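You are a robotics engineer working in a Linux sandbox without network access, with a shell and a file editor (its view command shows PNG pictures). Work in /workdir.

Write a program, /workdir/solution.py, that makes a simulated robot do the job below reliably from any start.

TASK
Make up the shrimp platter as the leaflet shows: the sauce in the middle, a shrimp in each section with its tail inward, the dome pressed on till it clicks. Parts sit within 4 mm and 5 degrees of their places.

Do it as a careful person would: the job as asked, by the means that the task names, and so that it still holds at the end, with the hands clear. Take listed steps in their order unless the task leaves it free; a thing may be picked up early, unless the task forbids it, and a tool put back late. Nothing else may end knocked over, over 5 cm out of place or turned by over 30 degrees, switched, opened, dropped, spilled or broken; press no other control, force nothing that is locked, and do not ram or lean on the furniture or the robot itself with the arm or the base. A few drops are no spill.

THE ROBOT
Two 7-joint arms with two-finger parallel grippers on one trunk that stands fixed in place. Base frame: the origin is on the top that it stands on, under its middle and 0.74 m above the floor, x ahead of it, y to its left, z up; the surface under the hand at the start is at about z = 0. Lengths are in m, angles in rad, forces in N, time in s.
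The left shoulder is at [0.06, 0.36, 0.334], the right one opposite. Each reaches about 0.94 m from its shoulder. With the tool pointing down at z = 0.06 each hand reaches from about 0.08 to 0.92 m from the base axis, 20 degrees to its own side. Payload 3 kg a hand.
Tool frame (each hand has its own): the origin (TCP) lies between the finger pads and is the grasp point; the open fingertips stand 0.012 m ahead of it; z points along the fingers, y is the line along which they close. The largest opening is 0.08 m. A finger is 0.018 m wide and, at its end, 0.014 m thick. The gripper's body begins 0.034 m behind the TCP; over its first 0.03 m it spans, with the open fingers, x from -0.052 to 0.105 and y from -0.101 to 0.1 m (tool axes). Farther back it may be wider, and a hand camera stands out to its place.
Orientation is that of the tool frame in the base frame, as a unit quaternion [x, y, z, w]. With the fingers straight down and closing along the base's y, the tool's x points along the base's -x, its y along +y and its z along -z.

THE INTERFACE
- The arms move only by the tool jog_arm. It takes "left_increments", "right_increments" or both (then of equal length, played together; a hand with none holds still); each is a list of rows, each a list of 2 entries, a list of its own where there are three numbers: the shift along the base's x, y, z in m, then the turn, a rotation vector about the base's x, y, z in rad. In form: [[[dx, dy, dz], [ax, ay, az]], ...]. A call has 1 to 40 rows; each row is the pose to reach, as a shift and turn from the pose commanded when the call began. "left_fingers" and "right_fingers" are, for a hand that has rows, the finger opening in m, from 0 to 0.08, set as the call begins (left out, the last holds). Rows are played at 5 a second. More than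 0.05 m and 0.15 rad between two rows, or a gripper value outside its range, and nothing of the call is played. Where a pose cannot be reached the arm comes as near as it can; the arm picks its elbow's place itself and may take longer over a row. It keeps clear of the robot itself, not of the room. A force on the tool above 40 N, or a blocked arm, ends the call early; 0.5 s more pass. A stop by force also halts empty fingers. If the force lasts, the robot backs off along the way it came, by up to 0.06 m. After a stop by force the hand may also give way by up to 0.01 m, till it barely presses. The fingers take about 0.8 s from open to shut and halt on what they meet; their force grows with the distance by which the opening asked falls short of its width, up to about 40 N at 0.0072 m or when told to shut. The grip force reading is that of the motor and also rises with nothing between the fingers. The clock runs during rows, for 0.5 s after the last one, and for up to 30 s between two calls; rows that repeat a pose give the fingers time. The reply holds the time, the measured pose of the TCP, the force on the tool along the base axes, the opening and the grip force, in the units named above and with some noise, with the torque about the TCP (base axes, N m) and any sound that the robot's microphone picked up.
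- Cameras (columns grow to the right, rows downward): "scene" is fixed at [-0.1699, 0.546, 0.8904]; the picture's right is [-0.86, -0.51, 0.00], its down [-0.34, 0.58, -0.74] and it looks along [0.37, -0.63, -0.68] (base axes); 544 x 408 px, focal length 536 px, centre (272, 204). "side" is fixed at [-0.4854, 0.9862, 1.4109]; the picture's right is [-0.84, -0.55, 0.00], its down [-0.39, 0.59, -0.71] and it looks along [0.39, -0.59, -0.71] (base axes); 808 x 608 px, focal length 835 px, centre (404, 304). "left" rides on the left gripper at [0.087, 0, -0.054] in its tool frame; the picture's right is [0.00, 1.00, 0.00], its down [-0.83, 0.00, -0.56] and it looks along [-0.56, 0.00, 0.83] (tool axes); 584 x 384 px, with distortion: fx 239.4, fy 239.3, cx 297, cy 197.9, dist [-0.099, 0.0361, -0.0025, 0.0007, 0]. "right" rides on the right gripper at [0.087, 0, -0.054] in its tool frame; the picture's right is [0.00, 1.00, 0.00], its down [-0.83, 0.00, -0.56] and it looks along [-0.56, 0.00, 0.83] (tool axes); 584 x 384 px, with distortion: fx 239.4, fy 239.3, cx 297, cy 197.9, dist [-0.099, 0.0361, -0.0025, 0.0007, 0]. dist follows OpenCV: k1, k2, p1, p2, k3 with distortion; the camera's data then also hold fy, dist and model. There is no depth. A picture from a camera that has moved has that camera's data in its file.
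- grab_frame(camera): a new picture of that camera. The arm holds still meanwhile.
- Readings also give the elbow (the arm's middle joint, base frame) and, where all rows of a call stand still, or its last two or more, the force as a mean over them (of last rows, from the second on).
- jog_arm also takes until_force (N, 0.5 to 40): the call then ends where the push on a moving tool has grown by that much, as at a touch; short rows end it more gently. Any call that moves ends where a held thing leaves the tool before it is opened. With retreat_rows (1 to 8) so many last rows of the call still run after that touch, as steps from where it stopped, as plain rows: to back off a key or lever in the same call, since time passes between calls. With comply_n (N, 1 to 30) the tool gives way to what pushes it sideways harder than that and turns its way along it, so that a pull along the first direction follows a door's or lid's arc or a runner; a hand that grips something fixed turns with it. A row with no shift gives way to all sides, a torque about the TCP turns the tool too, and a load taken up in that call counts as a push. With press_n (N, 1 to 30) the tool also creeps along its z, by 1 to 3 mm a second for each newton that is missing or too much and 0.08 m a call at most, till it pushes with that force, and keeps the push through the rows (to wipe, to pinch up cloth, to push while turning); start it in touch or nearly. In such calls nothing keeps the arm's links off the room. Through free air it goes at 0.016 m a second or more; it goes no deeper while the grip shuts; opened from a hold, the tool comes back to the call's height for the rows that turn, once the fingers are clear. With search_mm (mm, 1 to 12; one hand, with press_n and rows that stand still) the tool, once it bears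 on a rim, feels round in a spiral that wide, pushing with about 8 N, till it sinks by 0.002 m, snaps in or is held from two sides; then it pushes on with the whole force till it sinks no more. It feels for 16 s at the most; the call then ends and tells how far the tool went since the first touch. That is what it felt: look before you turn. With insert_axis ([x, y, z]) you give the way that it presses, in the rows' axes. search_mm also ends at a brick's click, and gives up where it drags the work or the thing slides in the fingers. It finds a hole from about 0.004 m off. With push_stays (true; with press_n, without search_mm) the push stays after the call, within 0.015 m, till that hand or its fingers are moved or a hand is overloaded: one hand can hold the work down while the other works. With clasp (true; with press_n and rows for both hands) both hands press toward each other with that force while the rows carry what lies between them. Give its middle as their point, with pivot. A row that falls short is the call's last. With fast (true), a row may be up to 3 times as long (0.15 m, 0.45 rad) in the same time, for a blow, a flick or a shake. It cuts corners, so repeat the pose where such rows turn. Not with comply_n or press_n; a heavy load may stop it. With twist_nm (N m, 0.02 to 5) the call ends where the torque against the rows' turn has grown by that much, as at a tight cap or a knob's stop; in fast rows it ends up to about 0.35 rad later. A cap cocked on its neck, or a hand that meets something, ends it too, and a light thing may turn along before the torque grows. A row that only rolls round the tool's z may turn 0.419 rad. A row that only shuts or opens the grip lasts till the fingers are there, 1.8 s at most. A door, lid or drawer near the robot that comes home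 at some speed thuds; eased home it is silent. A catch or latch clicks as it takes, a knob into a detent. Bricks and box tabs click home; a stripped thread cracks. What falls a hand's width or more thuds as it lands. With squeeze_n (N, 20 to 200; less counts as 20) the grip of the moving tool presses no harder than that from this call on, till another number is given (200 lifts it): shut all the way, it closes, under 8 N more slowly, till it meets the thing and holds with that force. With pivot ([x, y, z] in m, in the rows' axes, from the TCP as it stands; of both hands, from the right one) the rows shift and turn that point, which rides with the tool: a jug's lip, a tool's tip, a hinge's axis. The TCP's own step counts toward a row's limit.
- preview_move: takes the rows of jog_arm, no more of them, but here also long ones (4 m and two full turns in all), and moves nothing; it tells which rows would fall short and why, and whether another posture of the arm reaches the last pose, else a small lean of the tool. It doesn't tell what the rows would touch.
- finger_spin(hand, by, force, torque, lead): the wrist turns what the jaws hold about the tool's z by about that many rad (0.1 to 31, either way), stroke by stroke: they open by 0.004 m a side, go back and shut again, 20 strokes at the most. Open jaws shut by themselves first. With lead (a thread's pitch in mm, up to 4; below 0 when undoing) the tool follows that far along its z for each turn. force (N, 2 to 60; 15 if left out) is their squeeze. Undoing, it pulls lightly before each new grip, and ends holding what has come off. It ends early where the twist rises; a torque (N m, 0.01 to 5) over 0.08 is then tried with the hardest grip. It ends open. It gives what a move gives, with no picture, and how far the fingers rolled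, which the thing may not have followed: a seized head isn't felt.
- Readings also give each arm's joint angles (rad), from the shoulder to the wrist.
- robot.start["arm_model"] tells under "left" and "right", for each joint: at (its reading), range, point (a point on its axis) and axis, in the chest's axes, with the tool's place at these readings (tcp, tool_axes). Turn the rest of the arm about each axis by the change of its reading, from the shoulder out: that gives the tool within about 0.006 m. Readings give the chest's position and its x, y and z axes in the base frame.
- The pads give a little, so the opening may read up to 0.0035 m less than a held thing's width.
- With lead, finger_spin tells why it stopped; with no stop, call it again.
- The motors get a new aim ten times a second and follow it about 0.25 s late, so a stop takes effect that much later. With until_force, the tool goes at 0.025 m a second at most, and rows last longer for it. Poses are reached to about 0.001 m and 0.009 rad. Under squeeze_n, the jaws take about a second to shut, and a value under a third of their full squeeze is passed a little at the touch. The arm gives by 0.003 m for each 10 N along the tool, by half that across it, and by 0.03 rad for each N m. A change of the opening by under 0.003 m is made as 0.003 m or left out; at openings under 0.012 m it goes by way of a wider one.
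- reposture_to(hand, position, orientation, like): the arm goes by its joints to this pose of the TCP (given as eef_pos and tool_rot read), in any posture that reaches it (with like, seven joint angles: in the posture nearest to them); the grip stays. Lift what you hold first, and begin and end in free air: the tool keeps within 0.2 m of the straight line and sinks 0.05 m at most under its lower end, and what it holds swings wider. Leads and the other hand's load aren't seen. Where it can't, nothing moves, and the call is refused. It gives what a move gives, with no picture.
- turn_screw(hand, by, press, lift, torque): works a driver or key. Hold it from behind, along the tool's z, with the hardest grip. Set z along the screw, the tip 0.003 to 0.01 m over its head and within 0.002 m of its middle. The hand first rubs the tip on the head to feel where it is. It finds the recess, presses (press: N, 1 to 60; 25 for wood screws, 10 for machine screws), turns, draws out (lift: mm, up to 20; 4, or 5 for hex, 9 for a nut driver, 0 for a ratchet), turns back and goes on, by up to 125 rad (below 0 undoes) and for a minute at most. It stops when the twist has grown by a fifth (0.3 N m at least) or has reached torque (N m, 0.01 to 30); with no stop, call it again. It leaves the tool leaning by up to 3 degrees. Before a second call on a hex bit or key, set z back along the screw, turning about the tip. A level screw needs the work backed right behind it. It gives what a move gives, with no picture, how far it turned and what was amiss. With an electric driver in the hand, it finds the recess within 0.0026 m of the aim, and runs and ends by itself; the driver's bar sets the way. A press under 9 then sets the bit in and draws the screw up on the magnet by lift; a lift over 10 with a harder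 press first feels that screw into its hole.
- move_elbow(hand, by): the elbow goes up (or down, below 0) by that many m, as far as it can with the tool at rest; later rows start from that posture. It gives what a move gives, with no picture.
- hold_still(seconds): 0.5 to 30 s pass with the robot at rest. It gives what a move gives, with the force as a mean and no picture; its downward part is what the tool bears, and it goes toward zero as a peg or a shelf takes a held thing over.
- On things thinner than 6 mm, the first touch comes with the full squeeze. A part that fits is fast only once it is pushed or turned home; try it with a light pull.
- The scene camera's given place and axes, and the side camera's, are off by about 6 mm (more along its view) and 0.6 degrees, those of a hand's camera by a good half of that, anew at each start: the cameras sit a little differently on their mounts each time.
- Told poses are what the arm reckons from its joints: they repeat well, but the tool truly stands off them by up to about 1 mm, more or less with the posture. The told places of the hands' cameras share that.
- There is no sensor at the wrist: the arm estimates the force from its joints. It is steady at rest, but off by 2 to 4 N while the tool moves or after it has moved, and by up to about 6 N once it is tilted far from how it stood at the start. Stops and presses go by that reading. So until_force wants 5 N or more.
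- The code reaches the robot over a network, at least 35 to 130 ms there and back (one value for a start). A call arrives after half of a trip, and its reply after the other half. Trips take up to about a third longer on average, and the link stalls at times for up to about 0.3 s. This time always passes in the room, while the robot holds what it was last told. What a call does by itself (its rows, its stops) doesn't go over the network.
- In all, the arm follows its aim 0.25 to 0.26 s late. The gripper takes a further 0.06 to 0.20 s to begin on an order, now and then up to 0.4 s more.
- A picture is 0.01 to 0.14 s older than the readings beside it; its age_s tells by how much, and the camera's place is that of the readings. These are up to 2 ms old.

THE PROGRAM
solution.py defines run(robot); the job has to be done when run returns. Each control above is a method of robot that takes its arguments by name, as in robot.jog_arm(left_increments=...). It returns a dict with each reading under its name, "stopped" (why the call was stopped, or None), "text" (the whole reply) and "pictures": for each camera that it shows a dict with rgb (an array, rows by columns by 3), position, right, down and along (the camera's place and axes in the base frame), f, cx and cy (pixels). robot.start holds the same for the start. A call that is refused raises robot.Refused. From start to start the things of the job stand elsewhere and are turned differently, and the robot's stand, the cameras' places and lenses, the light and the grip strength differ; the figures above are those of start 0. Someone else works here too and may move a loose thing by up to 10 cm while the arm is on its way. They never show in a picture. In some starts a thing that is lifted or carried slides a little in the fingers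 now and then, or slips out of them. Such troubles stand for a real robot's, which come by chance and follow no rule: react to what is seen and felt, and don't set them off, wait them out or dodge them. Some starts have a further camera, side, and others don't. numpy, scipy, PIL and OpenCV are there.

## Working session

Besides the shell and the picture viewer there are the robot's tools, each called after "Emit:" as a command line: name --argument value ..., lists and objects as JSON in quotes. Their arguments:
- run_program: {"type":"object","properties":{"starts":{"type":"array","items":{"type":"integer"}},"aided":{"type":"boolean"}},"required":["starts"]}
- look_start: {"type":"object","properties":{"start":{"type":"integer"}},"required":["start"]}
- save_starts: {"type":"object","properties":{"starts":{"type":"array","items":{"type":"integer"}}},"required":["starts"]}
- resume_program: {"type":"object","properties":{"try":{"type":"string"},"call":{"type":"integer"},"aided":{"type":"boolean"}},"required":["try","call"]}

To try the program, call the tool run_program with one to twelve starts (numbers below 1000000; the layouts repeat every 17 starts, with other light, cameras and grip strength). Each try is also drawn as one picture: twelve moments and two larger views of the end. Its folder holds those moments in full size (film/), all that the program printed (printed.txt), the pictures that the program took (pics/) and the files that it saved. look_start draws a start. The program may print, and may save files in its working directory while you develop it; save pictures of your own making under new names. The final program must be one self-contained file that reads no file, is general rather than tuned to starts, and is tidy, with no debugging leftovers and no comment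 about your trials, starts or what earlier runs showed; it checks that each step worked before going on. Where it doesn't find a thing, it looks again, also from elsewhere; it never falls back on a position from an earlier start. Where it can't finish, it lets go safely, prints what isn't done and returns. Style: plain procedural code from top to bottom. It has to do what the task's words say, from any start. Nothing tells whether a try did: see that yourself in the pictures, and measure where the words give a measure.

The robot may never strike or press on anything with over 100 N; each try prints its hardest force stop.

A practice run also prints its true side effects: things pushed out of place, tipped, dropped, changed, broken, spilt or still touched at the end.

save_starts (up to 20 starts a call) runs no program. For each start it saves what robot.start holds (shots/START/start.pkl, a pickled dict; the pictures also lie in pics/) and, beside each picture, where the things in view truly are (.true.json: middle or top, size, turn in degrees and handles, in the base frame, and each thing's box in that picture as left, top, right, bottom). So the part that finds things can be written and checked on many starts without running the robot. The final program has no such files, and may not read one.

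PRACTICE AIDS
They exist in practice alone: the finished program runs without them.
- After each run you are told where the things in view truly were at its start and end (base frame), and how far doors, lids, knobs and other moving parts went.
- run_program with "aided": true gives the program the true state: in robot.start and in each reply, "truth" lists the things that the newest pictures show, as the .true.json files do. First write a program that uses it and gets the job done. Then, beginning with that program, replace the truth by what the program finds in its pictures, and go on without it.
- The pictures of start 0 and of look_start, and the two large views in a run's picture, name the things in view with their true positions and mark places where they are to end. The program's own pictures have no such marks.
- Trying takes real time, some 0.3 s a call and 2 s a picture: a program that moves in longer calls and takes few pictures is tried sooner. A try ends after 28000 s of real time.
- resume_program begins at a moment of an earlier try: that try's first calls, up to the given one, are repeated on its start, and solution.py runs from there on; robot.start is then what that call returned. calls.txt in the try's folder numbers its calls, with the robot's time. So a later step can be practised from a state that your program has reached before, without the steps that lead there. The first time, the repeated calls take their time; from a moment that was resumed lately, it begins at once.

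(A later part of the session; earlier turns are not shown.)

```bash
cd /workdir/dev; cat p5_things.py p6_grip.py
```

```text
# ---------------------------------------------------------------- the things and their places

def grips(holds, pitches, follows, tilt=0):
    """Ways to take a thing. A hold is the point between the pads (mm, in the thing's axes), the direction in which
    they close (degrees), the opening to come with and the width there (mm), and its cost."""
    return [SimpleNamespace(hold=hold, point=np.array(hold[:3]) / 1000, follow=follow, pitch=np.radians(pitch), flip=flip,
                            axes=about('z', np.radians(hold[3] - 90)) @ about('x', tilt) @ pointing_down(flip),
                            opening=hold[4] / 1000, width=hold[5] / 1000, cost=hold[6] + abs(pitch) / 12)
            for hold in holds for flip in (0, np.pi) for pitch in pitches for follow in follows]


# With one finger in its hollow a shrimp is held exactly and there is room to let go in a section.
# The other holds only fetch it from where that hold can't be had.
IN_HOLLOW = (-3.5, 7, 7, 95, 30, 20, 0)
FETCHING = [(17, -17, 7, 0, 31, 21, 5), (2, -6, 7, 150, 70, 53, 5), (4, -4, 7, 135, 68, 51, 5.5),
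            (1, -7, 7, 165, 70, 53, 5.5), (0, -6, 7, 180, 70, 55, 6), (1, 4, 7, 180, 70, 51, 7)]
# For each kind: how it is spotted and fitted, its upright columns (x, y, top, radius), and its grips.
A_SHRIMP = SimpleNamespace(
    name='shrimp', spot=spot_shrimps, shapes=[SHRIMP], free=FREE, radius=0.034, middle=0.008,
    columns=np.c_[SHRIMP.rings.mean(1)[:, :2], SHRIMP.rings[..., 2].max(1), np.full(12, 0.01)],
    grips=grips([IN_HOLLOW], [0], (0.26, 0.12, 0)) + grips(FETCHING, (0, -12, 12, -24, 24, -36), (0.26, 0)))
A_CUP = SimpleNamespace(
    name='sauce cup', spot=spot_cup, shapes=[CUP_LID], free=ROUND, radius=0.04, middle=0.018,
    columns=np.array([[0, 0, 0.04, 0.03]]),
    grips=grips([(0, 0, 21.5, turn, 76, 54, 0) for turn in range(0, 180, 20)], (0, -15, 15, -30), [0.26]))
A_DOME = SimpleNamespace(
    name='dome', spot=spot_dome, shapes=[DOME_RIM, DOME_KNOB], free=ROUND, radius=0.135, middle=0.042,
    columns=np.array([[0, 0, 0.066, 0.132], [0, 0, 0.086, 0.018]]),
    grips=grips([(0, 0, 71, turn, 56, 28, 0) for turn in range(0, 180, 30)], (0, -8, -16, 8), [0.26]))


def new_thing(kind, pose):
    return SimpleNamespace(kind=kind, pose=pose, failed=[])


def things(job):
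    return [job.cup, job.dome] + job.shrimps


def middle(thing):
    return placed(thing.pose, thing.kind.middle * UP)


def sections(job):
    """The poses in which the shrimps are to lie: head outward, tail inward."""
    return [level_pose(job.platter[:3] + about('z', yaw) @ [0.0865, 0, 0], 0.007, yaw)
            for yaw in job.platter[3] + np.arange(8) * np.pi / 4]


def off_centre(job, thing):
    return norm(middle(thing)[:2] - job.platter[:2])


def cup_is_in(job):
    return off_centre(job, job.cup) < 0.0028 and lean_of(job.cup.pose) < 0.06 and job.cup.pose[2] < 0.011


def shrimp_is_in(job, shrimp):
    return lean_of(shrimp.pose) < 0.07 and any(
        norm(middle(shrimp)[:2] - place[:2]) < 0.0028 and abs(wrap(shrimp.pose[3] - place[3])) < 0.06
        for place in sections(job))


def free_sections(job, shrimp):
    return [place for place in sections(job)
            if all(norm(other.pose[:2] - place[:2]) > 0.045 for other in job.shrimps if other is not shrimp)]


def ground(job, xy, without):
    """The height of what lies at these places, leaving out one thing."""
    local = xy - job.platter[:2]
    radius = norm(local, axis=-1)
    rib = abs(wrap(np.arctan2(local[..., 1], local[..., 0]) - job.platter[3] - np.pi / 8, np.pi / 4)) * radius < 0.003
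    height = np.select([radius < 0.027, radius < 0.034, radius < 0.115, radius < 0.122, radius < 0.136],
                       [0.007, 0.02, 0.007 + 0.0045 * rib, 0.024, 0.014], 0.008 * on_board(job.board, xy, 0.002))
    for thing in things(job):
        if thing is not without:
            for top, width in zip(placed(thing.pose, thing.kind.columns[:, :3]), thing.kind.columns[:, 3]):
                height = np.maximum(height, top[2] * (norm(xy - top[:2], axis=-1) < width))
    return height


def fit_thing(job, pictures, thing, pose):
    """Fits a thing's outline; one that is found to lie level is set on what is under it."""
    kind = thing.kind
    pose, share = fit(pictures, kind.shapes, pose, kind.free, (12, 8, 5, 3, 2))
    under = ground(job, placed(pose, kind.columns[:, :3])[:, :2], thing)
    rest = under[abs(under - pose[2]).argmin()]
    if kind is A_SHRIMP and lean_of(pose) < 0.08 and abs(rest - pose[2]) < 0.004:
        return fit(pictures, kind.shapes, level_pose(pose, rest, pose[3]), FLAT, (4, 2))
    return pose, share * (-0.006 < pose[2] < under.max() + 0.03 * (kind is A_DOME) + 0.015 and lean_of(pose) < 0.9)


def locate(job, pictures, thing):
    """Finds a thing anew in close pictures, where it was or near by."""
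    kind = thing.kind
    found = [fit_thing(job, pictures, thing, thing.pose)]
    if found[0][1] < 0.75:
        cells = grid(thing.pose[:2], [0.11 + kind.radius] * 2, TABLE_CELL)
        others = [other for other in job.shrimps + [job.cup] if other is not thing and kind is A_SHRIMP]
        found += [fit_thing(job, pictures, thing, rough) for rough in kind.spot(job, pictures, cells)
                  if all(norm(rough[:2] - other.pose[:2]) > 0.022 for other in others)]
    pose, share = max(found, key=lambda entry: entry[1])
    if share < 0.6:
        raise Trouble(f'the {kind.name} is not where it was seen')
    thing.pose = pose


def locate_platter(job, pictures):
    pose, share = fit(pictures, [PLATTER], job.platter, ACROSS, (5, 3, 2))
    if share < 0.6 or norm(pose[:2] - job.platter[:2]) > 0.006:
        raise Trouble('the platter is not where it was seen')
    job.platter = pose


def look_at_platter(job, hand):
    toward = np.arctan2(*(job.platter[:3] - shoulder(hand))[1::-1])
    pictures = []
    for turn, pitch, height in ((-1.4, -0.35, 0.25), (0, -0.45, 0.21), (1.4, -0.35, 0.25)):
        camera = job.platter[:3] + about('z', toward + turn) @ [-0.015 - 0.12 * height, 0, height]
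        pictures += look_from(job, hand, camera, toward + turn, pitch)
    return pictures


def check_platter(job, pictures):
    """Measures the platter and all that lies on it."""
    if not pictures:
        raise Trouble('no view of the platter can be had')
    locate_platter(job, pictures)
    job.platter[3] = section_angle(pictures, job.platter)
    for thing in things(job):
        if off_centre(job, thing) < 0.13:
            locate(job, pictures, thing)


def survey(job):
    """Looks over the whole table and finds everything; each time it looks from other places."""
    pictures = []
    for hand, side in SIDE.items():
        for x, y, z, yaw, pitch in ((0.38, 0.1, 0.45, 0, -0.35), (0.36, 0.44, 0.45, 0, -0.35), (0.2, 0.15, 0.4, -0.5, -0.6)):
            change = job.random.uniform(-1, 1, 4) * [0.03, 0.05, 0.02, 0.3] * (job.surveys > 0)
            pictures += look_from(job, hand, [x, y * side, z] + change[:3], yaw * side + change[3], pitch)
    job.surveys += 1
    job.leaflet = find_leaflet(job, pictures)
    job.platter = spot_platter(job, pictures)
    domes = spot_dome(job, pictures, TABLE)
    cups = spot_cup(job, pictures, TABLE)
    if not domes or not cups:
        raise Trouble('the dome or the sauce cup is not seen')
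    job.dome, job.cup = new_thing(A_DOME, domes[0]), new_thing(A_CUP, cups[0])
    close = look_at_platter(job, 'right') + look_at_platter(job, 'left')
    job.platter = calibrate(job, pictures + close, job.platter)
    shrimps = spot_shrimps(job, pictures, TABLE, max(0.55, 0.8 - 0.04 * job.surveys))
    job.shrimps = [new_thing(A_SHRIMP, pose) for pose in shrimps if norm(pose[:2] - cups[0][:2]) > 0.03][:8]
    job.board, job.clutter = find_board(job, pictures)
    check_platter(job, close)


# ---------------------------------------------------------------- taking and setting down

def cluttered(job, xy):
    return pixels(job.clutter.astype(np.float32), ((xy - TABLE[0, 0]) / TABLE_CELL)[None, :, ::-1])[0] > 0.5


def hand_points(grip):
    """Points on the underside of the hand, in its axes: first those of the fingertips, then the others."""
    tips = [[x, s * y, 0.012] for s in (-1, 1) for x in np.linspace(-0.009, 0.009, 5)
            for y in np.linspace(grip.width / 2, grip.opening / 2 + 0.014, 7)]
    flanks = [[x, s * (grip.opening / 2 + out), z] for s in (-1, 1) for x in (-0.01, 0.01)
              for out, z in ((0.018, 0), (0.026, -0.012))]
    body = [[x, y, -0.034] for x in (-0.02, 0.02) for y in np.linspace(-0.1, 0.1, 11)]
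    body += [[x, y, -0.037] for x in (-0.05, 0.06, 0.08, 0.1) for y in (-0.02, 0, 0.02)]
    return np.array(tips), np.array(flanks + body)


def tool_for(pose, grip):
    """The tool's pose for a grip on a thing at this pose; it follows the thing's lean, sideways only so far."""
    axes = axes_of(pose) @ grip.axes
    roll = np.arctan(axes[2, 1] / axes[2, 2])
    axes = axes @ about('x', np.clip(roll, -grip.follow, grip.follow) - roll)
    return placed(pose, grip.point) - 0.0085 * axes[:, 2], axes @ about('y', -grip.pitch)


def grip_place(job, thing, grip):
    """The tool's pose for a grip, raised off what lies under it, and what the grip costs there."""
    p, R = tool_for(thing.pose, grip)
    tips, body = (p + points @ R.T for points in hand_points(grip))
    rise = max(0, (ground(job, tips[:, :2], thing) + 0.002 - tips[:, 2]).max())
    room = (body[:, 2] + rise - ground(job, body[:, :2], thing)).min()
    low = np.r_[tips, body][np.r_[tips, body][:, 2] < 0.038]
    askew = abs(R[:, 1] @ axes_of(thing.pose)[:, 2])
    cost = grip.cost + 600 * rise + askew * grip.width * 400 + 4 * cluttered(job, np.r_[low[:, :2], [p[:2]]]).any()
    cost += sum(1.5 * (failed.hold == grip.hold) + 1.5 * (failed is grip) for failed in thing.failed)
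    return p + rise * UP, R, cost + 20 * (rise > 0.005) if room > 0.003 and rise < 0.008 else np.inf


def choose_grip(job, thing, onward):
    """The easiest hand, grip and posture to take a thing with; onward tells what it costs to go on from there."""
    options = sorted(((*grip_place(job, thing, grip), grip) for grip in thing.kind.grips), key=lambda option: option[2])
    least, best = np.inf, None
    for p, R, cost, grip in options:
        if cost >= least:
            break
        for hand in SIDE:
            effort, q = approach_posture(job, hand, p, R, -0.07 * R[:, 2])
            if cost + effort < least:
                total = cost + effort + 0.1 * abs(q - joints(job, hand)).max() + onward(hand, grip, q)
                if total < least:
                    least, best = total, (hand, grip, q)
    if best is None:
        raise Trouble(f'no hand can get at the {thing.kind.name}')
    return best


def come_over(job, thing, onward):
    """Brings a hand over a thing, till two looks in a row agree on how it lies."""
    moved, agreed = True, False
    for look in range(8):
        if moved:
            hand, grip, q = choose_grip(job, thing, onward)
        p, R, cost = grip_place(job, thing, grip)
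        go_to(job, hand, p - (0.07 if moved else 0.045) * R[:, 2], R, q if moved else joints(job, hand), grip.opening)
        before = placed(thing.pose, thing.kind.columns[:, :3]), axes_of(thing.pose)[:, 2]
        locate(job, [take_picture(job, hand)], thing)
        shift = norm(placed(thing.pose, thing.kind.columns[:, :3]) - before[0], axis=1).max()
        agreed = not moved and shift < 0.003
        moved = (shift > 0.009 or norm(axes_of(thing.pose)[:, 2] - before[1]) > 0.1
                 or grip_place(job, thing, grip)[2] > cost + 2)
        if agreed and not moved:
            return hand, grip
    raise Trouble(f'the {thing.kind.name} does not lie still')


def take(job, thing, onward, squeeze):
    """Grips a thing and lifts it clear; the fingers are asked to shut by squeeze more than it lets them."""
    for _ in range(6):
        hand, grip = come_over(job, thing, onward)
        p, R, _ = grip_place(job, thing, grip)
        thing.failed.append(grip)
        if not in_reach(job, hand, p, R):
            thing.failed.append(grip)
            continue
        slide(job, hand, p - 0.018 * R[:, 2], R, step=0.005, until_force=8)
        if not job.now['stopped'] and feel_down(job, hand, p, R) < 0.0025 and not job.now['stopped']:
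            asked = grip.width - squeeze
            for _ in range(3):
                gap = set_fingers(job, hand, asked)
                if gap - asked > 0.4 * squeeze:
                    job.held = SimpleNamespace(thing=thing, hand=hand, grip=grip, gap=gap, asked=asked, taken=(p, R))
                    job.held.inside = tool_pose(job, hand), thing.pose
                    slide(job, hand, p + 0.012 * UP - 0.055 * R[:, 2], R, step=0.008)
                    check_hold(job)
                    return job.held
                asked -= 0.0031
            set_fingers(job, hand, grip.opening)
        draw_back(job, hand, 0.05)
    raise Trouble(f'the {thing.kind.name} could not be gripped')


def check_hold(job):
    held = job.held
    if job.now[held.hand + '_finger_gap'] - held.asked < 0.3 * (held.gap - held.asked):
        job.held = None
        raise Trouble(f'the {held.thing.kind.name} has slipped out of the fingers')


def follow_hold(job, picture=None):
    """Sets the held thing's pose from the tool's, and from a picture if that shows it well: it may have slid."""
    held, kind = job.held, job.held.thing.kind
    check_hold(job)
    (p0, R0), pose = held.inside
    p, R = tool_pose(job, held.hand)
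    axes = R @ R0.T @ axes_of(pose)
    lean = np.cross(UP, axes[:, 2]) / np.sinc(np.arccos(min(axes[2, 2], 1)) / np.pi)
    level = Rotation.from_rotvec(-lean).as_matrix() @ axes
    pose = np.r_[p + R @ R0.T @ (pose[:3] - p0), np.arctan2(level[1, 0], level[0, 0]), lean[:2]]
    if picture is not None:
        seen, share = fit([picture], kind.shapes[:1], pose, kind.free, (16, 10, 6, 3, 2))
        pose = seen if share > 0.6 and kind is not A_SHRIMP else pose
    held.thing.pose, held.inside = pose, ((p, R), pose)


def carry(job, p, R, q):
    go_to(job, job.held.hand, p, R, q)
    follow_hold(job)


def set_down(job, p, R, opening):
    """Lowers the held thing till it is at the pose or touches, lets go and draws back."""
    hand = job.held.hand
    slide(job, hand, p + 0.015 * UP, R, step=0.006, until_force=8)
    if not job.now['stopped']:
        feel_down(job, hand, p, R)
    follow_hold(job)
    set_fingers(job, hand, opening)
    job.held = None
    draw_back(job, hand, 0.06)


def let_go(job):
    """Puts back what a hand still holds, and lifts both hands."""
    held = job.held
    if held is not None:
        p, R = held.taken
        try:
            check_hold(job)
            if held.thing is job.dome:
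                carry_level(job, p)
                R = tool_pose(job, held.hand)[1]
            else:
                cost, q = approach_posture(job, held.hand, p, R, -0.07 * R[:, 2])
                carry(job, p - 0.07 * R[:, 2], R, q)
        except (Trouble, job.robot.Refused):
            p, R = tool_pose(job, held.hand)
            p[2] = 0.02
        if job.held is not None:
            feel_down(job, held.hand, p, R)
            set_fingers(job, held.hand, held.grip.opening)
            job.held = None
    for hand in SIDE:
        height = tool_pose(job, hand)[0][2]
        if height < 0.13:
            draw_back(job, hand, 0.14 - height)
```

```bash
cd /workdir/dev; cat p7_job.py dbg.py ev.py
```

```text
# ---------------------------------------------------------------- the job

def easiest_place(job, hand, grip, poses):
    """Of some poses for a held thing, the one that the hand sets it down in most easily: cost, pose, posture."""
    best = (np.inf, None, None)
    for pose in poses:
        p, R = tool_for(pose, grip)
        body = p + 0.002 * UP + hand_points(grip)[1][8:] @ R.T
        if (body[:, 2] > ground(job, body[:, :2], job.held and job.held.thing)).all():
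            cost, q = approach_posture(job, hand, p, R, 0.06 * UP)
            if cost < best[0]:
                best = cost, pose, q
    return best


def put_cup(job):
    """The sauce cup goes into the well in the middle."""
    cup = job.cup
    for _ in range(5):
        if cup_is_in(job):
            return
        wells = [level_pose(job.platter, 0.007, yaw) for yaw in np.arange(8) * np.pi / 4]
        held = take(job, cup, lambda hand, grip, q: easiest_place(job, hand, grip, wells[::2])[0], 0.004)
        cost, well, q = easiest_place(job, held.hand, held.grip, wells)
        p, R = tool_for(well, held.grip)
        carry(job, p + 0.06 * UP, R, q)
        picture = take_picture(job, held.hand)
        locate_platter(job, [picture])
        follow_hold(job, picture)
        p, R = tool_pose(job, held.hand)
        upright = Rotation.from_rotvec([-cup.pose[4], -cup.pose[5], 0]).as_matrix()
        p = level_pose(job.platter, 0.0065)[:3] + upright @ (p - cup.pose[:3])
        set_down(job, p, upright @ R, held.grip.opening)
        picture = take_picture(job, held.hand)
        locate_platter(job, [picture])
        locate(job, [picture], cup)
    if not cup_is_in(job):
        raise Trouble('the sauce cup does not sit in the middle')


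def lay_in_section(job, shrimp, place, q):
    held = job.held
    p, R = tool_for(place, held.grip)
    carry(job, p + 0.05 * UP, R, q)
    picture = take_picture(job, held.hand)
    locate_platter(job, [picture])
    follow_hold(job, picture)
    place = min(sections(job), key=lambda section: norm(section[:2] - place[:2]))
    p, R = tool_pose(job, held.hand)
    lowest = placed(shrimp.pose, SHRIMP.rings)[..., 2].min()
    turn = about('z', wrap(place[3] - shrimp.pose[3]))
    goal = place[:3] + turn @ (p - middle(shrimp))
    goal[2] = max(0.026, place[2] + p[2] - lowest)
    set_down(job, goal, turn @ R, 0.026)
    picture = take_picture(job, held.hand)
    locate_platter(job, [picture])
    locate(job, [picture], shrimp)


def lay_aside(job, shrimp):
    """Lays the held shrimp flat on a free spot, best on the board, from where it can be taken by its hollow."""
    held = job.held
    around = grid((0, 0), (0.05, 0.05), 0.01).reshape(-1, 2)
    spots = grid((0.32, 0), (0.1, 0.4), 0.02).reshape(-1, 2)
    heights = ground(job, spots[:, None] + around, shrimp)
    free = (np.ptp(heights, axis=1) == 0) & (heights[:, 0] < 0.01) & ~cluttered(job, spots)
    order = np.argsort(norm(spots - job.board.middle + [0.03, 0], axis=1) + 10 * ~free)
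    for k in order[:free.sum():3]:
        poses = [level_pose(spots[k], heights[k, 0], yaw) for yaw in np.arange(8) * np.pi / 4]
        cost, pose, q = easiest_place(job, held.hand, held.grip, poses)
        if cost < 3:
            break
    else:
        raise Trouble('there is no free spot to lay a shrimp on')
    p, R = tool_for(pose, held.grip)
    carry(job, p + 0.06 * UP, R, q)
    follow_hold(job, take_picture(job, held.hand))
    p, R = tool_pose(job, held.hand)
    lowest = np.r_[placed(shrimp.pose, SHRIMP.rings.reshape(-1, 3)), p + hand_points(held.grip)[0] @ R.T][:, 2].min()
    set_down(job, p + (pose[2] + 0.002 - lowest) * UP, R, held.grip.opening)
    shrimp.pose, shrimp.failed = pose, []


def put_shrimp(job, shrimp):
    places, known = free_sections(job, shrimp), {}

    def best_section(hand, grip):
        if grip.hold != IN_HOLLOW:
            return np.inf, None, None
        if (hand, grip.flip) not in known:
            known[hand, grip.flip] = easiest_place(job, hand, grip, places)
        return known[hand, grip.flip]
    held = take(job, shrimp, lambda hand, grip, q: min(best_section(hand, grip)[0], 4), 0.0035)
    follow_hold(job, take_picture(job, held.hand))
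    cost, place, q = best_section(held.hand, held.grip)
    if cost < np.inf and axes_of(shrimp.pose)[:, 2] @ -tool_pose(job, held.hand)[1][:, 2] > np.cos(0.14):
        lay_in_section(job, shrimp, place, q)
    else:
        lay_aside(job, shrimp)


def put_shrimps(job):
    """A shrimp goes into each section; at the end all of them and the cup are measured once more."""
    checked = True
    for _ in range(30):
        loose = [shrimp for shrimp in job.shrimps if not shrimp_is_in(job, shrimp)]
        if loose:
            put_shrimp(job, min(loose, key=lambda shrimp: norm(shrimp.pose[:2] - job.board.middle)
                                - (off_centre(job, shrimp) < 0.16)))
            checked = False
        elif not checked:
            check_platter(job, look_at_platter(job, 'left') or look_at_platter(job, 'right'))
            put_cup(job)
            checked = True
        elif len(job.shrimps) == 8:
            return
        else:
            raise Trouble(f'only {len(job.shrimps)} shrimps are seen')
    raise Trouble('the shrimps do not come to lie in their places')


def level_way(job, hand, q, goal):
    """The cost and the postures of a way to a point on which the tool turns only about the vertical.

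    The way curves round the nearer shoulder, so that a wide load stays clear of the arm's foot.
    """
    p, R = link_frames(hand, q)[-1]
    pivot = min(map(shoulder, SIDE), key=lambda place: norm(place - (p + goal) / 2))
    first, last = (complex(*(end - pivot)[:2]) for end in (p, goal))
    best = (np.inf, None)
    for turn in (0, -0.6, 0.6, -1.2, 1.2):
        way = [q]
        for part in np.linspace(0, 1, int(norm(goal - p) / 0.06) + 2)[1:]:
            point = first * (last / first) ** part
            cost, posture = easiest_posture(job, hand, np.r_[pivot[:2] + [point.real, point.imag], goal[2]],
                                            about('z', turn * part) @ R, way[-1])
            if cost == np.inf:
                break
            way.append(posture)
        else:
            cost = strain(job, hand, np.array(way)).mean() + 0.2 * norm(way[-1] - q)
            if cost < best[0]:
                best = cost, way[1:]
    return best


def carry_level(job, goal):
    """Carries the held dome over a point, with its rim above the sauce cup."""
    held = job.held
    cost, way = level_way(job, held.hand, joints(job, held.hand), np.r_[goal[:2], 0.14])
    if cost == np.inf:
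        raise Trouble('there is no way to carry the dome')
    for q in way:
        turn_joints(job, held.hand, q)
        follow_hold(job)


def put_dome(job):
    dome = job.dome
    over = np.r_[job.platter[:2], 0.14]
    held = take(job, dome, lambda hand, grip, q: level_way(job, hand, q, over)[0], 0.008)
    carry_level(job, over)
    picture = take_picture(job, held.hand)
    locate_platter(job, [picture])
    follow_hold(job, picture)
    p, R = tool_pose(job, held.hand)
    upright = Rotation.from_rotvec([-dome.pose[4], -dome.pose[5], 0]).as_matrix()
    p, R = level_pose(job.platter, 0.014)[:3] + upright @ (p - dome.pose[:3]), upright @ R
    slide(job, held.hand, p + 0.016 * UP, R, step=0.005, until_force=8)
    feel_down(job, held.hand, p, R)
    print('touch', tool_pose(job, held.hand)[0] - p, job.now['text'][:300])
    command(job, 'jog_arm', **{held.hand + '_increments': [[[0, 0, 0], [0, 0, 0]]] * 15}, press_n=28, insert_axis=[0, 0, -1])
    print('press', tool_pose(job, held.hand)[0] - p, job.now.keys(), job.now['text'])
    slide(job, held.hand, p, R)
    set_fingers(job, held.hand, held.grip.opening)
    follow = job.held = None
    draw_back(job, held.hand, 0.07)
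    dome.pose = level_pose(job.platter, 0.014)
    locate(job, [take_picture(job, held.hand)], dome)
    print('dome', dome.pose - job.platter)


def run(robot):
    job = SimpleNamespace(robot=robot, now=robot.start, random=np.random.default_rng(0), surveys=0, wood={},
                          mount={hand: np.zeros(6) for hand in SIDE}, held=None, dome=None,
                          leaflet=SimpleNamespace(foot=np.array([0.48, 0, 0]), yaw=0.0, half_width=1.0))
    for hand, side in SIDE.items():
        p, R = tool_pose(job, hand)
        slide(job, hand, np.array([0.42, side * max(0.25, side * p[1]), 0.4]), R, step=0.04)
    for _ in range(ROUNDS):
        try:
            survey(job)
            put_cup(job)
            put_shrimps(job)
            put_dome(job)
            break
        except (Trouble, robot.Refused) as trouble:
            print(f'{trouble}; looking again')
            let_go(job)
    for hand in SIDE:
        swing(job, hand, PARKED[0])


# ======== development logging only
import pickle, time, traceback, builtins
ROUNDS = 4
LOG = open('log.txt', 'w'); NPIC = [0]; JOB = [None]; NCALL = [0]
np.set_printoptions(precision=1, suppress=True, linewidth=200)
def log(*a):
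    builtins.print('[%d]' % NCALL[0], *a, file=LOG, flush=True)
def print(*a):
    builtins.print(*a); log('PRINT', *a)
def true_of(job, thing):
    T = [o for o in job.truth if {'shrimp': 'cooked', 'sauce cup': 'cocktail', 'dome': 'dome'}[thing.kind.name] in o['name']]
    if not T: return ''
    o = min(T, key=lambda o: norm(o['centre'] - middle(thing)))
    return 'err %s yaw %.1f tilt %d' % ((middle(thing) - o['centre']) * 1000, wrap(np.degrees(thing.pose[3]) - o['yaw'], 360) if thing.kind is A_SHRIMP else 0, o['tilt'])
def show(pose): return '(%.4f %.4f %.4f y%.1f l%.1f)' % (*pose[:3], np.degrees(wrap(pose[3])), np.degrees(lean_of(pose)))
_command = command
def command(job, control, **a):
    JOB[0] = job; NCALL[0] += 1
    r = _command(job, control, **a)
    snd = [l for l in r['text'].split('\n') if any(w in l.lower() for w in ('sound', 'click', 'thud', 'hear'))]
    if r['stopped'] or snd: log('  STOP', control, (r['stopped'] or '')[:70], snd, {k: v for k, v in a.items() if 'increments' not in k})
    return r
_read = read_picture
def read_picture(job, hand, shot):
    p = _read(job, hand, shot); p.n = NPIC[0]; NPIC[0] += 1; return p
def take_picture(job, hand):
    command(job, 'hold_still', seconds=0.5); NCALL[0] += 1
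    r = job.robot.grab_frame(camera=hand); job.truth = r.get('truth', [])
    r['now'] = {k: v for k, v in job.now.items() if k not in ('pictures', 'truth', 'arm_model')}
    shot = r['pictures'][hand]; raw = shot['rgb']; shot['rgb'] = cv2.imencode('.png', raw)[1]
    r['state'] = {k: getattr(job, k, None) for k in ('mount', 'wood', 'platter', 'leaflet', 'board')}; r['held'] = job.held and (job.held.inside, job.held.grip.hold, job.held.grip.flip)
    pickle.dump(r, open('p%03d.pkl' % NPIC[0], 'wb')); shot['rgb'] = raw
    return read_picture(job, hand, shot)
_fit = fit; LAST = [0]
def fit(pictures, shapes, pose, free, reaches=(8, 5, 3, 2)):
    r = _fit(pictures, shapes, pose, free, reaches); LAST[0] = r[1]; return r
_ft = fit_thing; BEST = [0]
def fit_thing(*a):
    r = _ft(*a); BEST[0] = max(BEST[0], r[1]); return r
_locate = locate
def locate(job, pictures, thing):
    b = thing.pose; BEST[0] = 0
    try: _locate(job, pictures, thing)
    finally:
        rel = ''
        if off_centre(job, thing) < 0.13:
            s = min(sections(job), key=lambda s: norm(s[:2] - thing.pose[:2])) if thing.kind is A_SHRIMP else job.platter
            rel = 'REL %s %.1f' % ((middle(thing) - s[:3])[:2] @ about('z', s[3])[:2, :2] * 1000, np.degrees(wrap(thing.pose[3] - s[3])) * (thing.kind is A_SHRIMP))
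        log(' locate', thing.kind.name, 'pic', [p.n for p in pictures], show(thing.pose), 'moved %.1f share %.2f' % (norm(b[:3] - thing.pose[:3]) * 1000, BEST[0]), true_of(job, thing) if len(pictures) == 1 else '', rel)
_lp = locate_platter
def locate_platter(job, pictures):
    b = job.platter
    try: _lp(job, pictures)
    finally: log(' platter pic', [p.n for p in pictures], show(job.platter), (job.platter - b)[:2] * 1000, 'share %.2f' % LAST[0])
_fh = follow_hold
def follow_hold(job, picture=None):
    _fh(job); b = job.held.thing.pose; t = job.held.thing
    if picture is not None:
        m = middle(t); pre = true_of(job, t); _fh(job, picture); R = tool_pose(job, job.held.hand)[1]
        log(' in hand pic', picture.n, 'shift', (middle(t) - m) @ R * 1000, 'turn %.1f lean %.1f share %.2f' % (np.degrees(wrap(t.pose[3] - b[3])), np.degrees(lean_of(t.pose)), LAST[0]), 'gap %.1f' % (job.now[job.held.hand + '_finger_gap'] * 1000), '| before', pre, '| after', true_of(job, t))
_cg = choose_grip
def choose_grip(job, thing, onward):
    t = time.process_time(); hand, g, q = _cg(job, thing, onward); p, R, c = grip_place(job, thing, g)
    log('choose', thing.kind.name, show(thing.pose), hand, g.hold, 'flip %.0f pitch %.0f follow %.2f cost %.1f rise %.1f t %.1f' % (np.degrees(g.flip), np.degrees(g.pitch), g.follow, c, 1000 * (p - tool_for(thing.pose, g)[0])[2], time.process_time() - t), q)
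    return hand, g, q
_fd = feel_down
def feel_down(job, hand, p, R):
    s = _fd(job, hand, p, R); log(' feel', (tool_pose(job, hand)[0] - p) @ R * 1000, 'F', np.array(job.now[hand + '_force'])); return s
_sf = set_fingers
def set_fingers(job, hand, o):
    g = _sf(job, hand, o); log(' fingers %.1f -> %.1f  %.0f N' % (o * 1000, g * 1000, job.now[hand + '_gripper_force'])); return g
_ir = in_reach
def in_reach(job, hand, p, R):
    NCALL[0] += 1; ok = _ir(job, hand, p, R)
    if not ok: log(' NOT IN REACH', job.robot.preview_move(**rows_to(job, hand, p, R, 0.01))['text'][:300]); NCALL[0] += 1
    return ok
_sv = survey
def survey(job):
    log('survey'); _sv(job)
    log(' found', len(job.shrimps), 'platter', show(job.platter), 'board', job.board.middle * 1000, job.board.half * 2000, 'mount', job.mount['left'] * 1000, job.mount['right'] * 1000)
_run = run
def run(robot):
    t = time.process_time()
    try: _run(robot)
    except Exception: print(traceback.format_exc()[-900:])
    job = JOB[0]; pickle.dump({k: getattr(job, k, None) for k in ('platter',)}, open('end.pkl', 'wb'))
    print('calls', NCALL[0], 'pics', NPIC[0], 'time %.0f cpu %.0f' % (job.now['time'], time.process_time() - t))
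import pickle,glob,os,time,sys
exec(''.join(open('/workdir/dev/'+f).read() for f in ('p0_head.py','p1_arm.py','p2_move.py','p3_see.py','p4_find.py','p5_things.py','p6_grip.py','p7_job.py')))
np.set_printoptions(precision=1,suppress=True,linewidth=200)
RUNS=['010_start1','010_start7','010_start16','010_start9','010_start12','010_start6','014_start114','014_start107','014_start2','014_start109']
def newjob(): return SimpleNamespace(mount={h:np.zeros(6) for h in SIDE},wood={},leaflet=None)
def load(job,run,name):
    r=pickle.load(open(f'/workdir/runs/{run}/{name}.pkl','rb')); h=list(r['pictures'])[0]; job.now=r['now']
    if r['pictures'][h]['rgb'].ndim<3: r['pictures'][h]['rgb']=cv2.imdecode(r['pictures'][h]['rgb'],1)
    if 'state' in r: job.__dict__.update(r['state'])
    p=read_picture(job,h,r['pictures'][h]); p.truth=r.get('truth',[]); p.raw=r['pictures'][h]['rgb']; p.name=name; p.hand=h; p.tool=tool_pose(job,h); p.job=job; return p
def pic(run,n): return load(newjob(),run,'p%03d'%n)
def names(run,pre): return sorted(os.path.basename(f)[:-4] for f in glob.glob(f'/workdir/runs/{run}/{pre}.pkl'))
def setup(run):
    job=newjob(); S=[load(job,run,n) for n in 'sl1 sl0 sl2 sr1 sr0 sr2'.split()]
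    T=pickle.load(open(f'/workdir/runs/{run}/truth.pkl','rb')); job.g=lambda n:[o for o in T if n in o['name']]
    job.leaflet,job.platter,m=pickle.load(open(f'/workdir/dev/cache_{run}.pkl','rb'))
    for h in SIDE: job.mount[h][:]=m[h]
    return job,S
def save(name,img): cv2.imwrite('/workdir/dev/'+name,np.ascontiguousarray(img[...,::-1]) if img.ndim==3 else img)
def mosaic(tiles,w,name='m1.png'):
    tiles=list(tiles)+[tiles[0]*0]*(-len(tiles)%w); save(name,np.vstack([np.hstack(tiles[i:i+w]) for i in range(0,len(tiles),w)]))
def true_pose(p,name='cooked',near=None):
    near=p.tool[0] if near is None else near
    o=min([o for o in p.truth if name in o['name']],key=lambda o:norm(np.subtract(o['centre'],near)[:2]))
    return level_pose(o['centre'],o['centre'][2]-o['size'][2]/2,np.radians(o['yaw']))
def overlay(p,shapes,pose,k=3,half=70,reach=3,edges=False):
    im=cv2.resize(p.raw,None,fx=k,fy=k,interpolation=cv2.INTER_CUBIC)
    for sh in shapes:
        pts,uv,n=outline(p,sh,pose)
        for u in uv: cv2.circle(im,tuple(((u+.5)*k).astype(int).tolist()),1,(0,255,0),-1)
        if edges:
            e=find_edges(p,sh,pose,reach)
            for u in e[1][e[3]]: cv2.circle(im,tuple(((u+.5)*k).astype(int).tolist()),1,(255,255,0),-1)
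    if half is None: return im
    c=(project(p,pose[:3]+0.01*UP)*k).astype(int); im=np.pad(im,((half*k,)*2,(half*k,)*2,(0,0)))
    return im[c[1]:c[1]+2*half*k,c[0]:c[0]+2*half*k]
```

```bash
cd /workdir; ls; ls runs | tail -8; ls runs/016_start0 | head -20; ls runs/016_start0/film; cat dev/build.sh
```

```text
__pycache__
dev
pics
runs
shots
solution.py
start0
012_start7
014_start107
014_start109
014_start114
014_start2
015_start0
016_start0
016_start7
calls.txt
end.pkl
film
film.png
log.txt
p000.pkl
p001.pkl
p002.pkl
p003.pkl
p004.pkl
p005.pkl
p006.pkl
p007.pkl
p008.pkl
p009.pkl
p010.pkl
p011.pkl
p012.pkl
p013.pkl
p014.pkl
00_0s.png
01_24s.png
02_48s.png
03_66s.png
04_88s.png
05_115s.png
06_143s.png
07_178s.png
08_223s.png
09_263s.png
10_329s.png
11_395s.png
#!/bin/bash
cd /workdir/dev; cat "$@" > ../solution.py; python -m pyflakes ../solution.py 2>/dev/null; python -m py_compile ../solution.py
```

View /workdir/start0/pics/000_side.png

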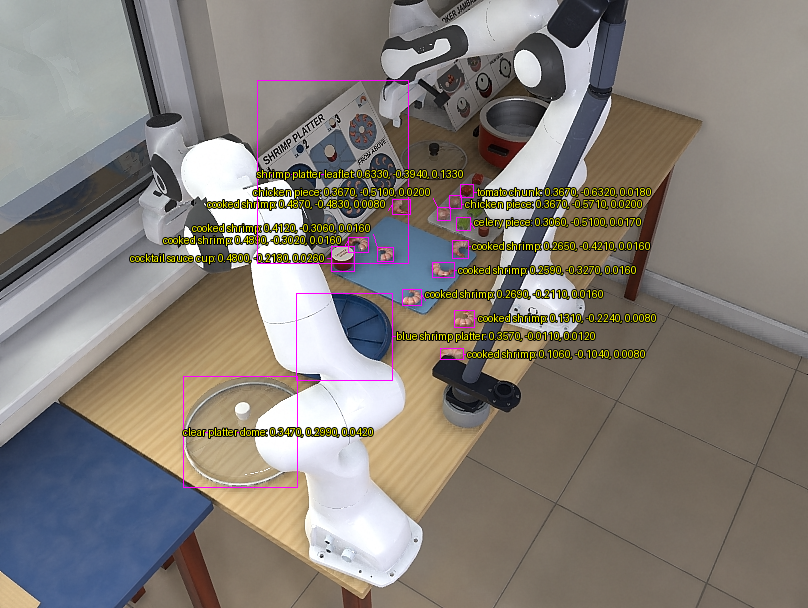

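```bash
cd /workdir; cut -c1-200 runs/016_start0/log.txt | grep -v "feel\|fingers" | tail -42
```

```text
[267] choose dome (0.3460 0.3020 0.0000 y0.0 l0.0) right (0, 0, 71, 150, 56, 28, 0) flip 0 pitch 0 follow 0.26 cost 0.0 rise 0.0 t 0.6 [ 1.1  0.7  0.   1.5 -0.   0.9  0.1]
[273]  locate dome pic [46] (0.3467 0.2995 -0.0004 y0.0 l0.6) moved 2.6 share 0.88 err [-0.3  0.1 -0.4] yaw 0.0 tilt 0 
[276]  locate dome pic [47] (0.3471 0.2995 -0.0005 y0.0 l0.5) moved 0.4 share 0.85 err [ 0.1  0.2 -0.6] yaw 0.0 tilt 0 
[289]  platter pic [48] (0.3566 -0.0105 0.0000 y-1.2 l0.0) [-1.9  0.6] share 0.77
[289]  in hand pic 48 shift [-0.2 -1.4 -0.1] turn 0.0 lean 0.8 share 0.91 gap 28.9 | before err [-0.5  0.3 -0.8] yaw 0.0 tilt 1 | after err [ 0.8 -0.2 -0.7] yaw 0.0 tilt 1
[291]   STOP jog_arm stopped in row 12 (right hand): the force on the tool changed by as mu [] {'until_force': 5}
[291] PRINT touch [-0.  0.  0.] time: 386.1
left_eef_pos: [0.3287, 0.4145, 0.6629]
left_tool_rot: [-0.098, 0.983, -0.013, -0.153]
left_force: [0.7, 0.6, -0.3]
left_torque: [-0.02, 0.16, -0.02]
left_finger_gap: 0.0257
left_gripper_force: 0.0
left_joint angles: [-0.19, -0.45, -0.003, 1.6, -0.005, 2.3, 0.003]
left_elbow: [-0.0019, 0.
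[292]   STOP jog_arm  ['heard: snap'] {'press_n': 28, 'insert_axis': [0, 0, -1]}
[292] PRINT press [ 0. -0. -0.] dict_keys(['stopped', 'text', 'time', 'left_eef_pos', 'left_tool_rot', 'left_force', 'left_mean force', 'left_torque', 'left_finger_gap', 'left_gripper_force', 'left_jo
left_eef_pos: [0.3285, 0.4145, 0.663]
left_tool_rot: [-0.098, 0.983, -0.013, -0.153]
left_force: [0.7, 0.6, -0.3]
left_mean force: [0.67, 0.64, -0.25]
left_torque: [-0.02, 0.15, -0.01]
left_finger_gap: 0.0257
left_gripper_force: 0.1
left_joint angles: [-0.19, -0.45, -0.003, 1.6, -0.005, 2.3, 0.002]
left_elbow: [-0.0019, 0.3481, 0.6542]
right_eef_pos: [0.3562, -0.011, 0.0929]
right_tool_rot: [-0.497, 0.868, 0.003, 0.001]
right_force: [-1.8, -9.9, 26.7]
right_mean force: [-1.5, -8.95, 24.43]
right_torque: [0.0, 0.17, 0.22]
right_finger_gap: 0.0289
right_gripper_force: 36.1
right_joint angles: [0.887, 0.218, -0.017, 2.541, 0.023, 0.379, -0.192]
right_elbow: [0.155, -0.2459, 0.6249]
right joints allow a turn about the tool's z of: [2.967, -4.189]
chest position: [-0.0002, -0.0002, 0.3342]
chest axes: [[1.0, 0.0, 0.0003], [0.0, 1.0, 0.0], [-0.0003, 0.0, 1.0]]
heard: snap
[297]  locate dome pic [49] (0.3562 -0.0104 0.0136 y0.0 l0.4) moved 0.6 share 0.87 err [ 0.1  0.3 -0.4] yaw 0.0 tilt 0 REL [-0.4 -0.2] 0.0
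[297] PRINT dome [-0.  0.  0.  0.  0. -0.]
[297] PRINT calls 297 pics 50 time 395 cpu 13
```

View /workdir/runs/016_start0/film.png

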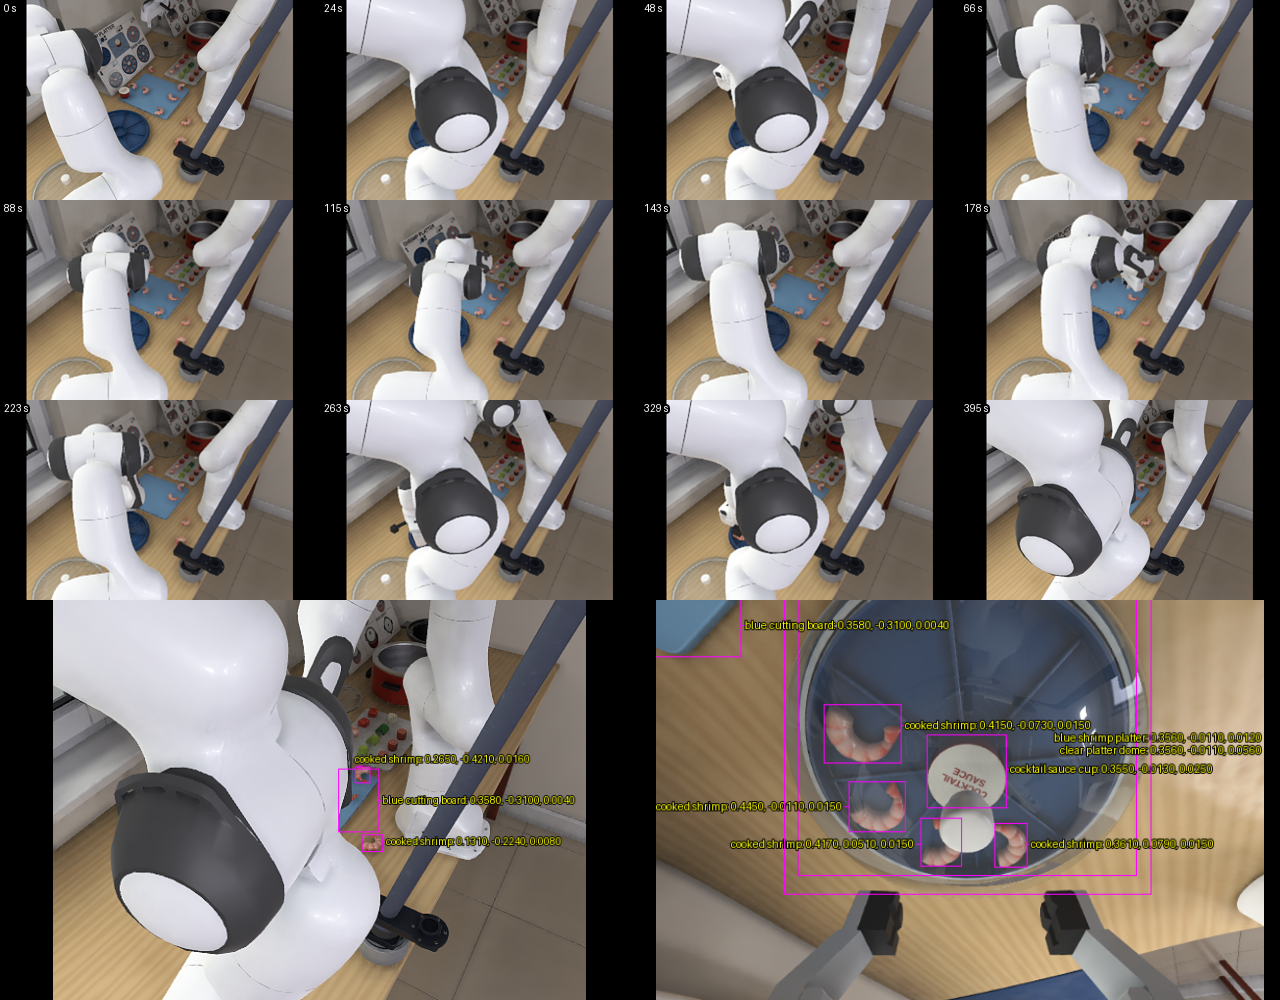

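```bash
cd /workdir; cat dev/leaf.py; ls pics | head; ls -la dev/*.png; grep -n "choose\|STOP\|PRINT\|NOT IN" runs/015_start0/log.txt | cut -c1-220 | tail -40
```

```text
from common import *
from scipy.optimize import minimize
pics=[loadpic('003_start5',n) for n in ('leaf1','leaf2','leaf3','leaf0')]
def grid(p,half=0.062,n=200):
    x0,yaw,tilt,u0,v0=p
    u=np.array([np.sin(yaw),-np.cos(yaw),0]); f=np.array([np.cos(yaw),np.sin(yaw),0])
    v=f*np.sin(tilt)+np.array([0,0,np.cos(tilt)])
    o=np.array([x0,-0.197,0])+u*u0+v*v0
    a=np.linspace(-half,half,n)
    return o+a[None,:,None]*u-a[:,None,None]*v
def g(p,i,**k):
    im=sample(pics[i],grid(p,**k)).astype(float); return im
def cost(q):
    p=[q[0],q[1],q[2],0.135,0.06]
    ims=[g(p,i,half=0.04,n=120) for i in range(3)]
    f=[(m[...,0]-m[...,2]) for m in ims]; f=[(m-m.mean())/m.std() for m in f]
    return -(f[0]*f[1]).mean()-(f[0]*f[2]).mean()-(f[1]*f[2]).mean()
best=None
for x0 in np.arange(0.53,0.57,0.004):
  for t in np.arange(0.3,0.9,0.08):
    c=cost([x0,0.035,t])
    if best is None or c<best[0]: best=(c,[x0,0.035,t])
r=minimize(cost,best[1],method='Nelder-Mead',options=dict(xatol=1e-5,fatol=1e-6));print(best,r.x,r.fun,np.degrees(r.x[1:]))
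p=[*r.x,0.135,0.06]
save('m1.png',np.hstack([np.clip(g(p,i,n=800)*1.8,0,255).astype(np.uint8) for i in (0,1)]))
-rw-r--r-- 1 agent agent 1834520 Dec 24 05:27 dev/m1.png
-rw-r--r-- 1 agent agent  301241 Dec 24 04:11 dev/m2.png
-rw-r--r-- 1 agent agent 1289704 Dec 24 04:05 dev/m3.png
4:[50] choose sauce cup (0.4840 -0.2160 0.0060 y0.0 l0.0) left (0, 0, 21.5, 80, 76, 54, 0) yaw -10 pitch 0 follow 0.26 cost 0.0 rise 0.0 t 0.6 [ 0.9  0.8  0.   1.5 -0.   0.9  0.8]
11:[69]   STOP jog_arm stopped in row 10 (left hand): the force on the tool changed by as much as was asked; the commanded pose now lies on the row's line, as far along as the tool got [] {'until_force': 5}
16:[73] choose shrimp (0.4120 -0.3060 0.0050 y140.0 l0.0) left (-3.5, 7, 7, 95, 30, 20, 0) yaw 185 pitch 0 follow 0.26 cost 0.9 rise 1.5 t 0.5 [ 1.1  1.  -0.   1.2  0.   1.   0.5]
21:[85]   STOP jog_arm stopped in row 6 (left hand): the held thing left the tool; the commanded pose is now the measured one [] {}
22:[85] PRINT the shrimp has slipped out of the fingers; looking again
28:[134] choose shrimp (0.4140 -0.3060 0.0050 y150.0 l0.0) left (-3.5, 7, 7, 95, 30, 20, 0) yaw 185 pitch 0 follow 0.26 cost 0.9 rise 1.5 t 0.5 [ 1.1  1.   0.   1.2 -0.   1.   0.7]
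40:[160] choose shrimp (0.4434 -0.0124 0.0077 y-4.9 l0.4) left (-3.5, 7, 7, 95, 30, 20, 0) yaw 185 pitch 0 follow 0.12 cost 2.8 rise 2.1 t 0.5 [ 0.8  0.4  0.   2.3 -0.   0.5 -2.4]
43:[169]   STOP jog_arm stopped in row 13 (left hand): the force on the tool changed by as much as was asked; the commanded pose now lies on the row's line, as far along as the tool got [] {'until_force': 5}
45:[170] choose shrimp (0.4434 -0.0127 0.0072 y-5.1 l0.8) left (-3.5, 7, 7, 95, 30, 20, 0) yaw 185 pitch 0 follow 0.00 cost 4.7 rise 2.9 t 0.4 [ 0.7  0.4  0.   2.3  0.   0.5 -2.4]
48:[179]   STOP jog_arm stopped in row 12 (left hand): the force on the tool changed by as much as was asked; the commanded pose now lies on the row's line, as far along as the tool got [] {'until_force': 5}
50:[180] choose shrimp (0.4436 -0.0126 0.0068 y-4.4 l0.8) right (-3.5, 7, 7, 95, 30, 20, 0) yaw 5 pitch 0 follow 0.00 cost 6.5 rise 3.3 t 0.3 [0.7 0.3 0.  2.3 0.  0.5 0.7]
56:[197]   STOP jog_arm stopped in row 1 (right hand): the held thing left the tool; the commanded pose is now the measured one [] {'right_fingers': 0.0103}
59:[199] choose shrimp (0.4409 -0.0122 0.0114 y-4.0 l2.2) right (-3.5, 7, 7, 95, 30, 20, 0) yaw 5 pitch 0 follow 0.26 cost 6.0 rise 0.0 t 0.4 [0.7 0.3 0.1 2.4 0.  0.4 0.7]
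65:[211]   STOP jog_arm stopped in row 2 (right hand): the held thing left the tool; the commanded pose is now the measured one [] {'right_fingers': 0.0103}
67:[212] PRINT the shrimp has slipped out of the fingers; looking again
75:[264] choose shrimp (0.4488 -0.0145 0.0113 y-13.7 l13.9) right (-3.5, 7, 7, 95, 30, 20, 0) yaw 185 pitch 0 follow 0.00 cost 2.4 rise 2.1 t 0.4 [ 1.2  0.3 -0.4  2.4 -0.1  0.3 -2.1]
77:[272] choose shrimp (0.4505 -0.0133 0.0119 y-11.7 l2.7) right (-3.5, 7, 7, 95, 30, 20, 0) yaw 185 pitch 0 follow 0.26 cost 0.0 rise 0.0 t 0.3 [ 0.8  0.3 -0.1  2.3 -0.   0.5 -2.2]
80:[281]   STOP jog_arm stopped in row 13 (right hand): the force on the tool changed by as much as was asked; the commanded pose now lies on the row's line, as far along as the tool got [] {'until_force': 5}
82:[282] choose shrimp (0.4508 -0.0136 0.0099 y-11.8 l0.3) right (-3.5, 7, 7, 95, 30, 20, 0) yaw 185 pitch 0 follow 0.00 cost 1.6 rise 0.2 t 0.2 [ 0.7  0.3  0.   2.3 -0.   0.5 -2.3]
85:[288] choose shrimp (0.3923 -0.0064 0.0342 y-10.5 l11.7) left (4, -4, 7, 135, 68, 51, 5.5) yaw 225 pitch -24 follow 0.26 cost 7.5 rise 0.0 t 0.3 [ 2.2  0.6 -1.1  2.5 -0.2  0.3 -1.1]
87:[298] choose shrimp (0.4506 -0.0149 0.0101 y-13.5 l26.3) left (17, -17, 7, 0, 31, 21, 5) yaw -90 pitch 0 follow 0.00 cost 11.5 rise 4.9 t 0.3 [ 0.4  0.4  0.3  2.3  0.   0.5 -1.1]
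89:[303] choose shrimp (0.4511 -0.0130 0.0087 y-13.8 l1.0) left (-3.5, 7, 7, 95, 30, 20, 0) yaw 185 pitch 0 follow 0.12 cost 1.9 rise 0.7 t 0.3 [ 0.8  0.4 -0.   2.3 -0.   0.5 -2.5]
94:[315] PRINT the shrimp has slipped out of the fingers; looking again
102:[367] choose shrimp (0.4515 -0.0135 0.0118 y-19.8 l13.6) right (-3.5, 7, 7, 95, 30, 20, 0) yaw 185 pitch 0 follow 0.00 cost 2.0 rise 1.6 t 0.3 [ 1.2  0.4 -0.4  2.4 -0.1  0.3 -2. ]
104:[375] choose shrimp (0.4532 -0.0125 0.0119 y-17.7 l2.8) right (-3.5, 7, 7, 95, 30, 20, 0) yaw 185 pitch 0 follow 0.00 cost 0.2 rise 0.0 t 0.3 [ 0.8  0.3 -0.1  2.3 -0.   0.5 -2.1]
106:[379] PRINT no hand can get at the shrimp; looking again
107:[383] PRINT calls 383 pics 78 time 557 cpu 46
```

```bash
cd /workdir/dev; python leaf.py; grep -l "0.0865\|86.5" *.py
```

```text
(np.float64(-2.8695706902198803), [np.float64(0.55), 0.035, np.float64(0.54)]) [0.5519283  0.03772142 0.52625355] -2.8895569603305167 [ 2.1612783  30.15210732]
p5_things.py
```

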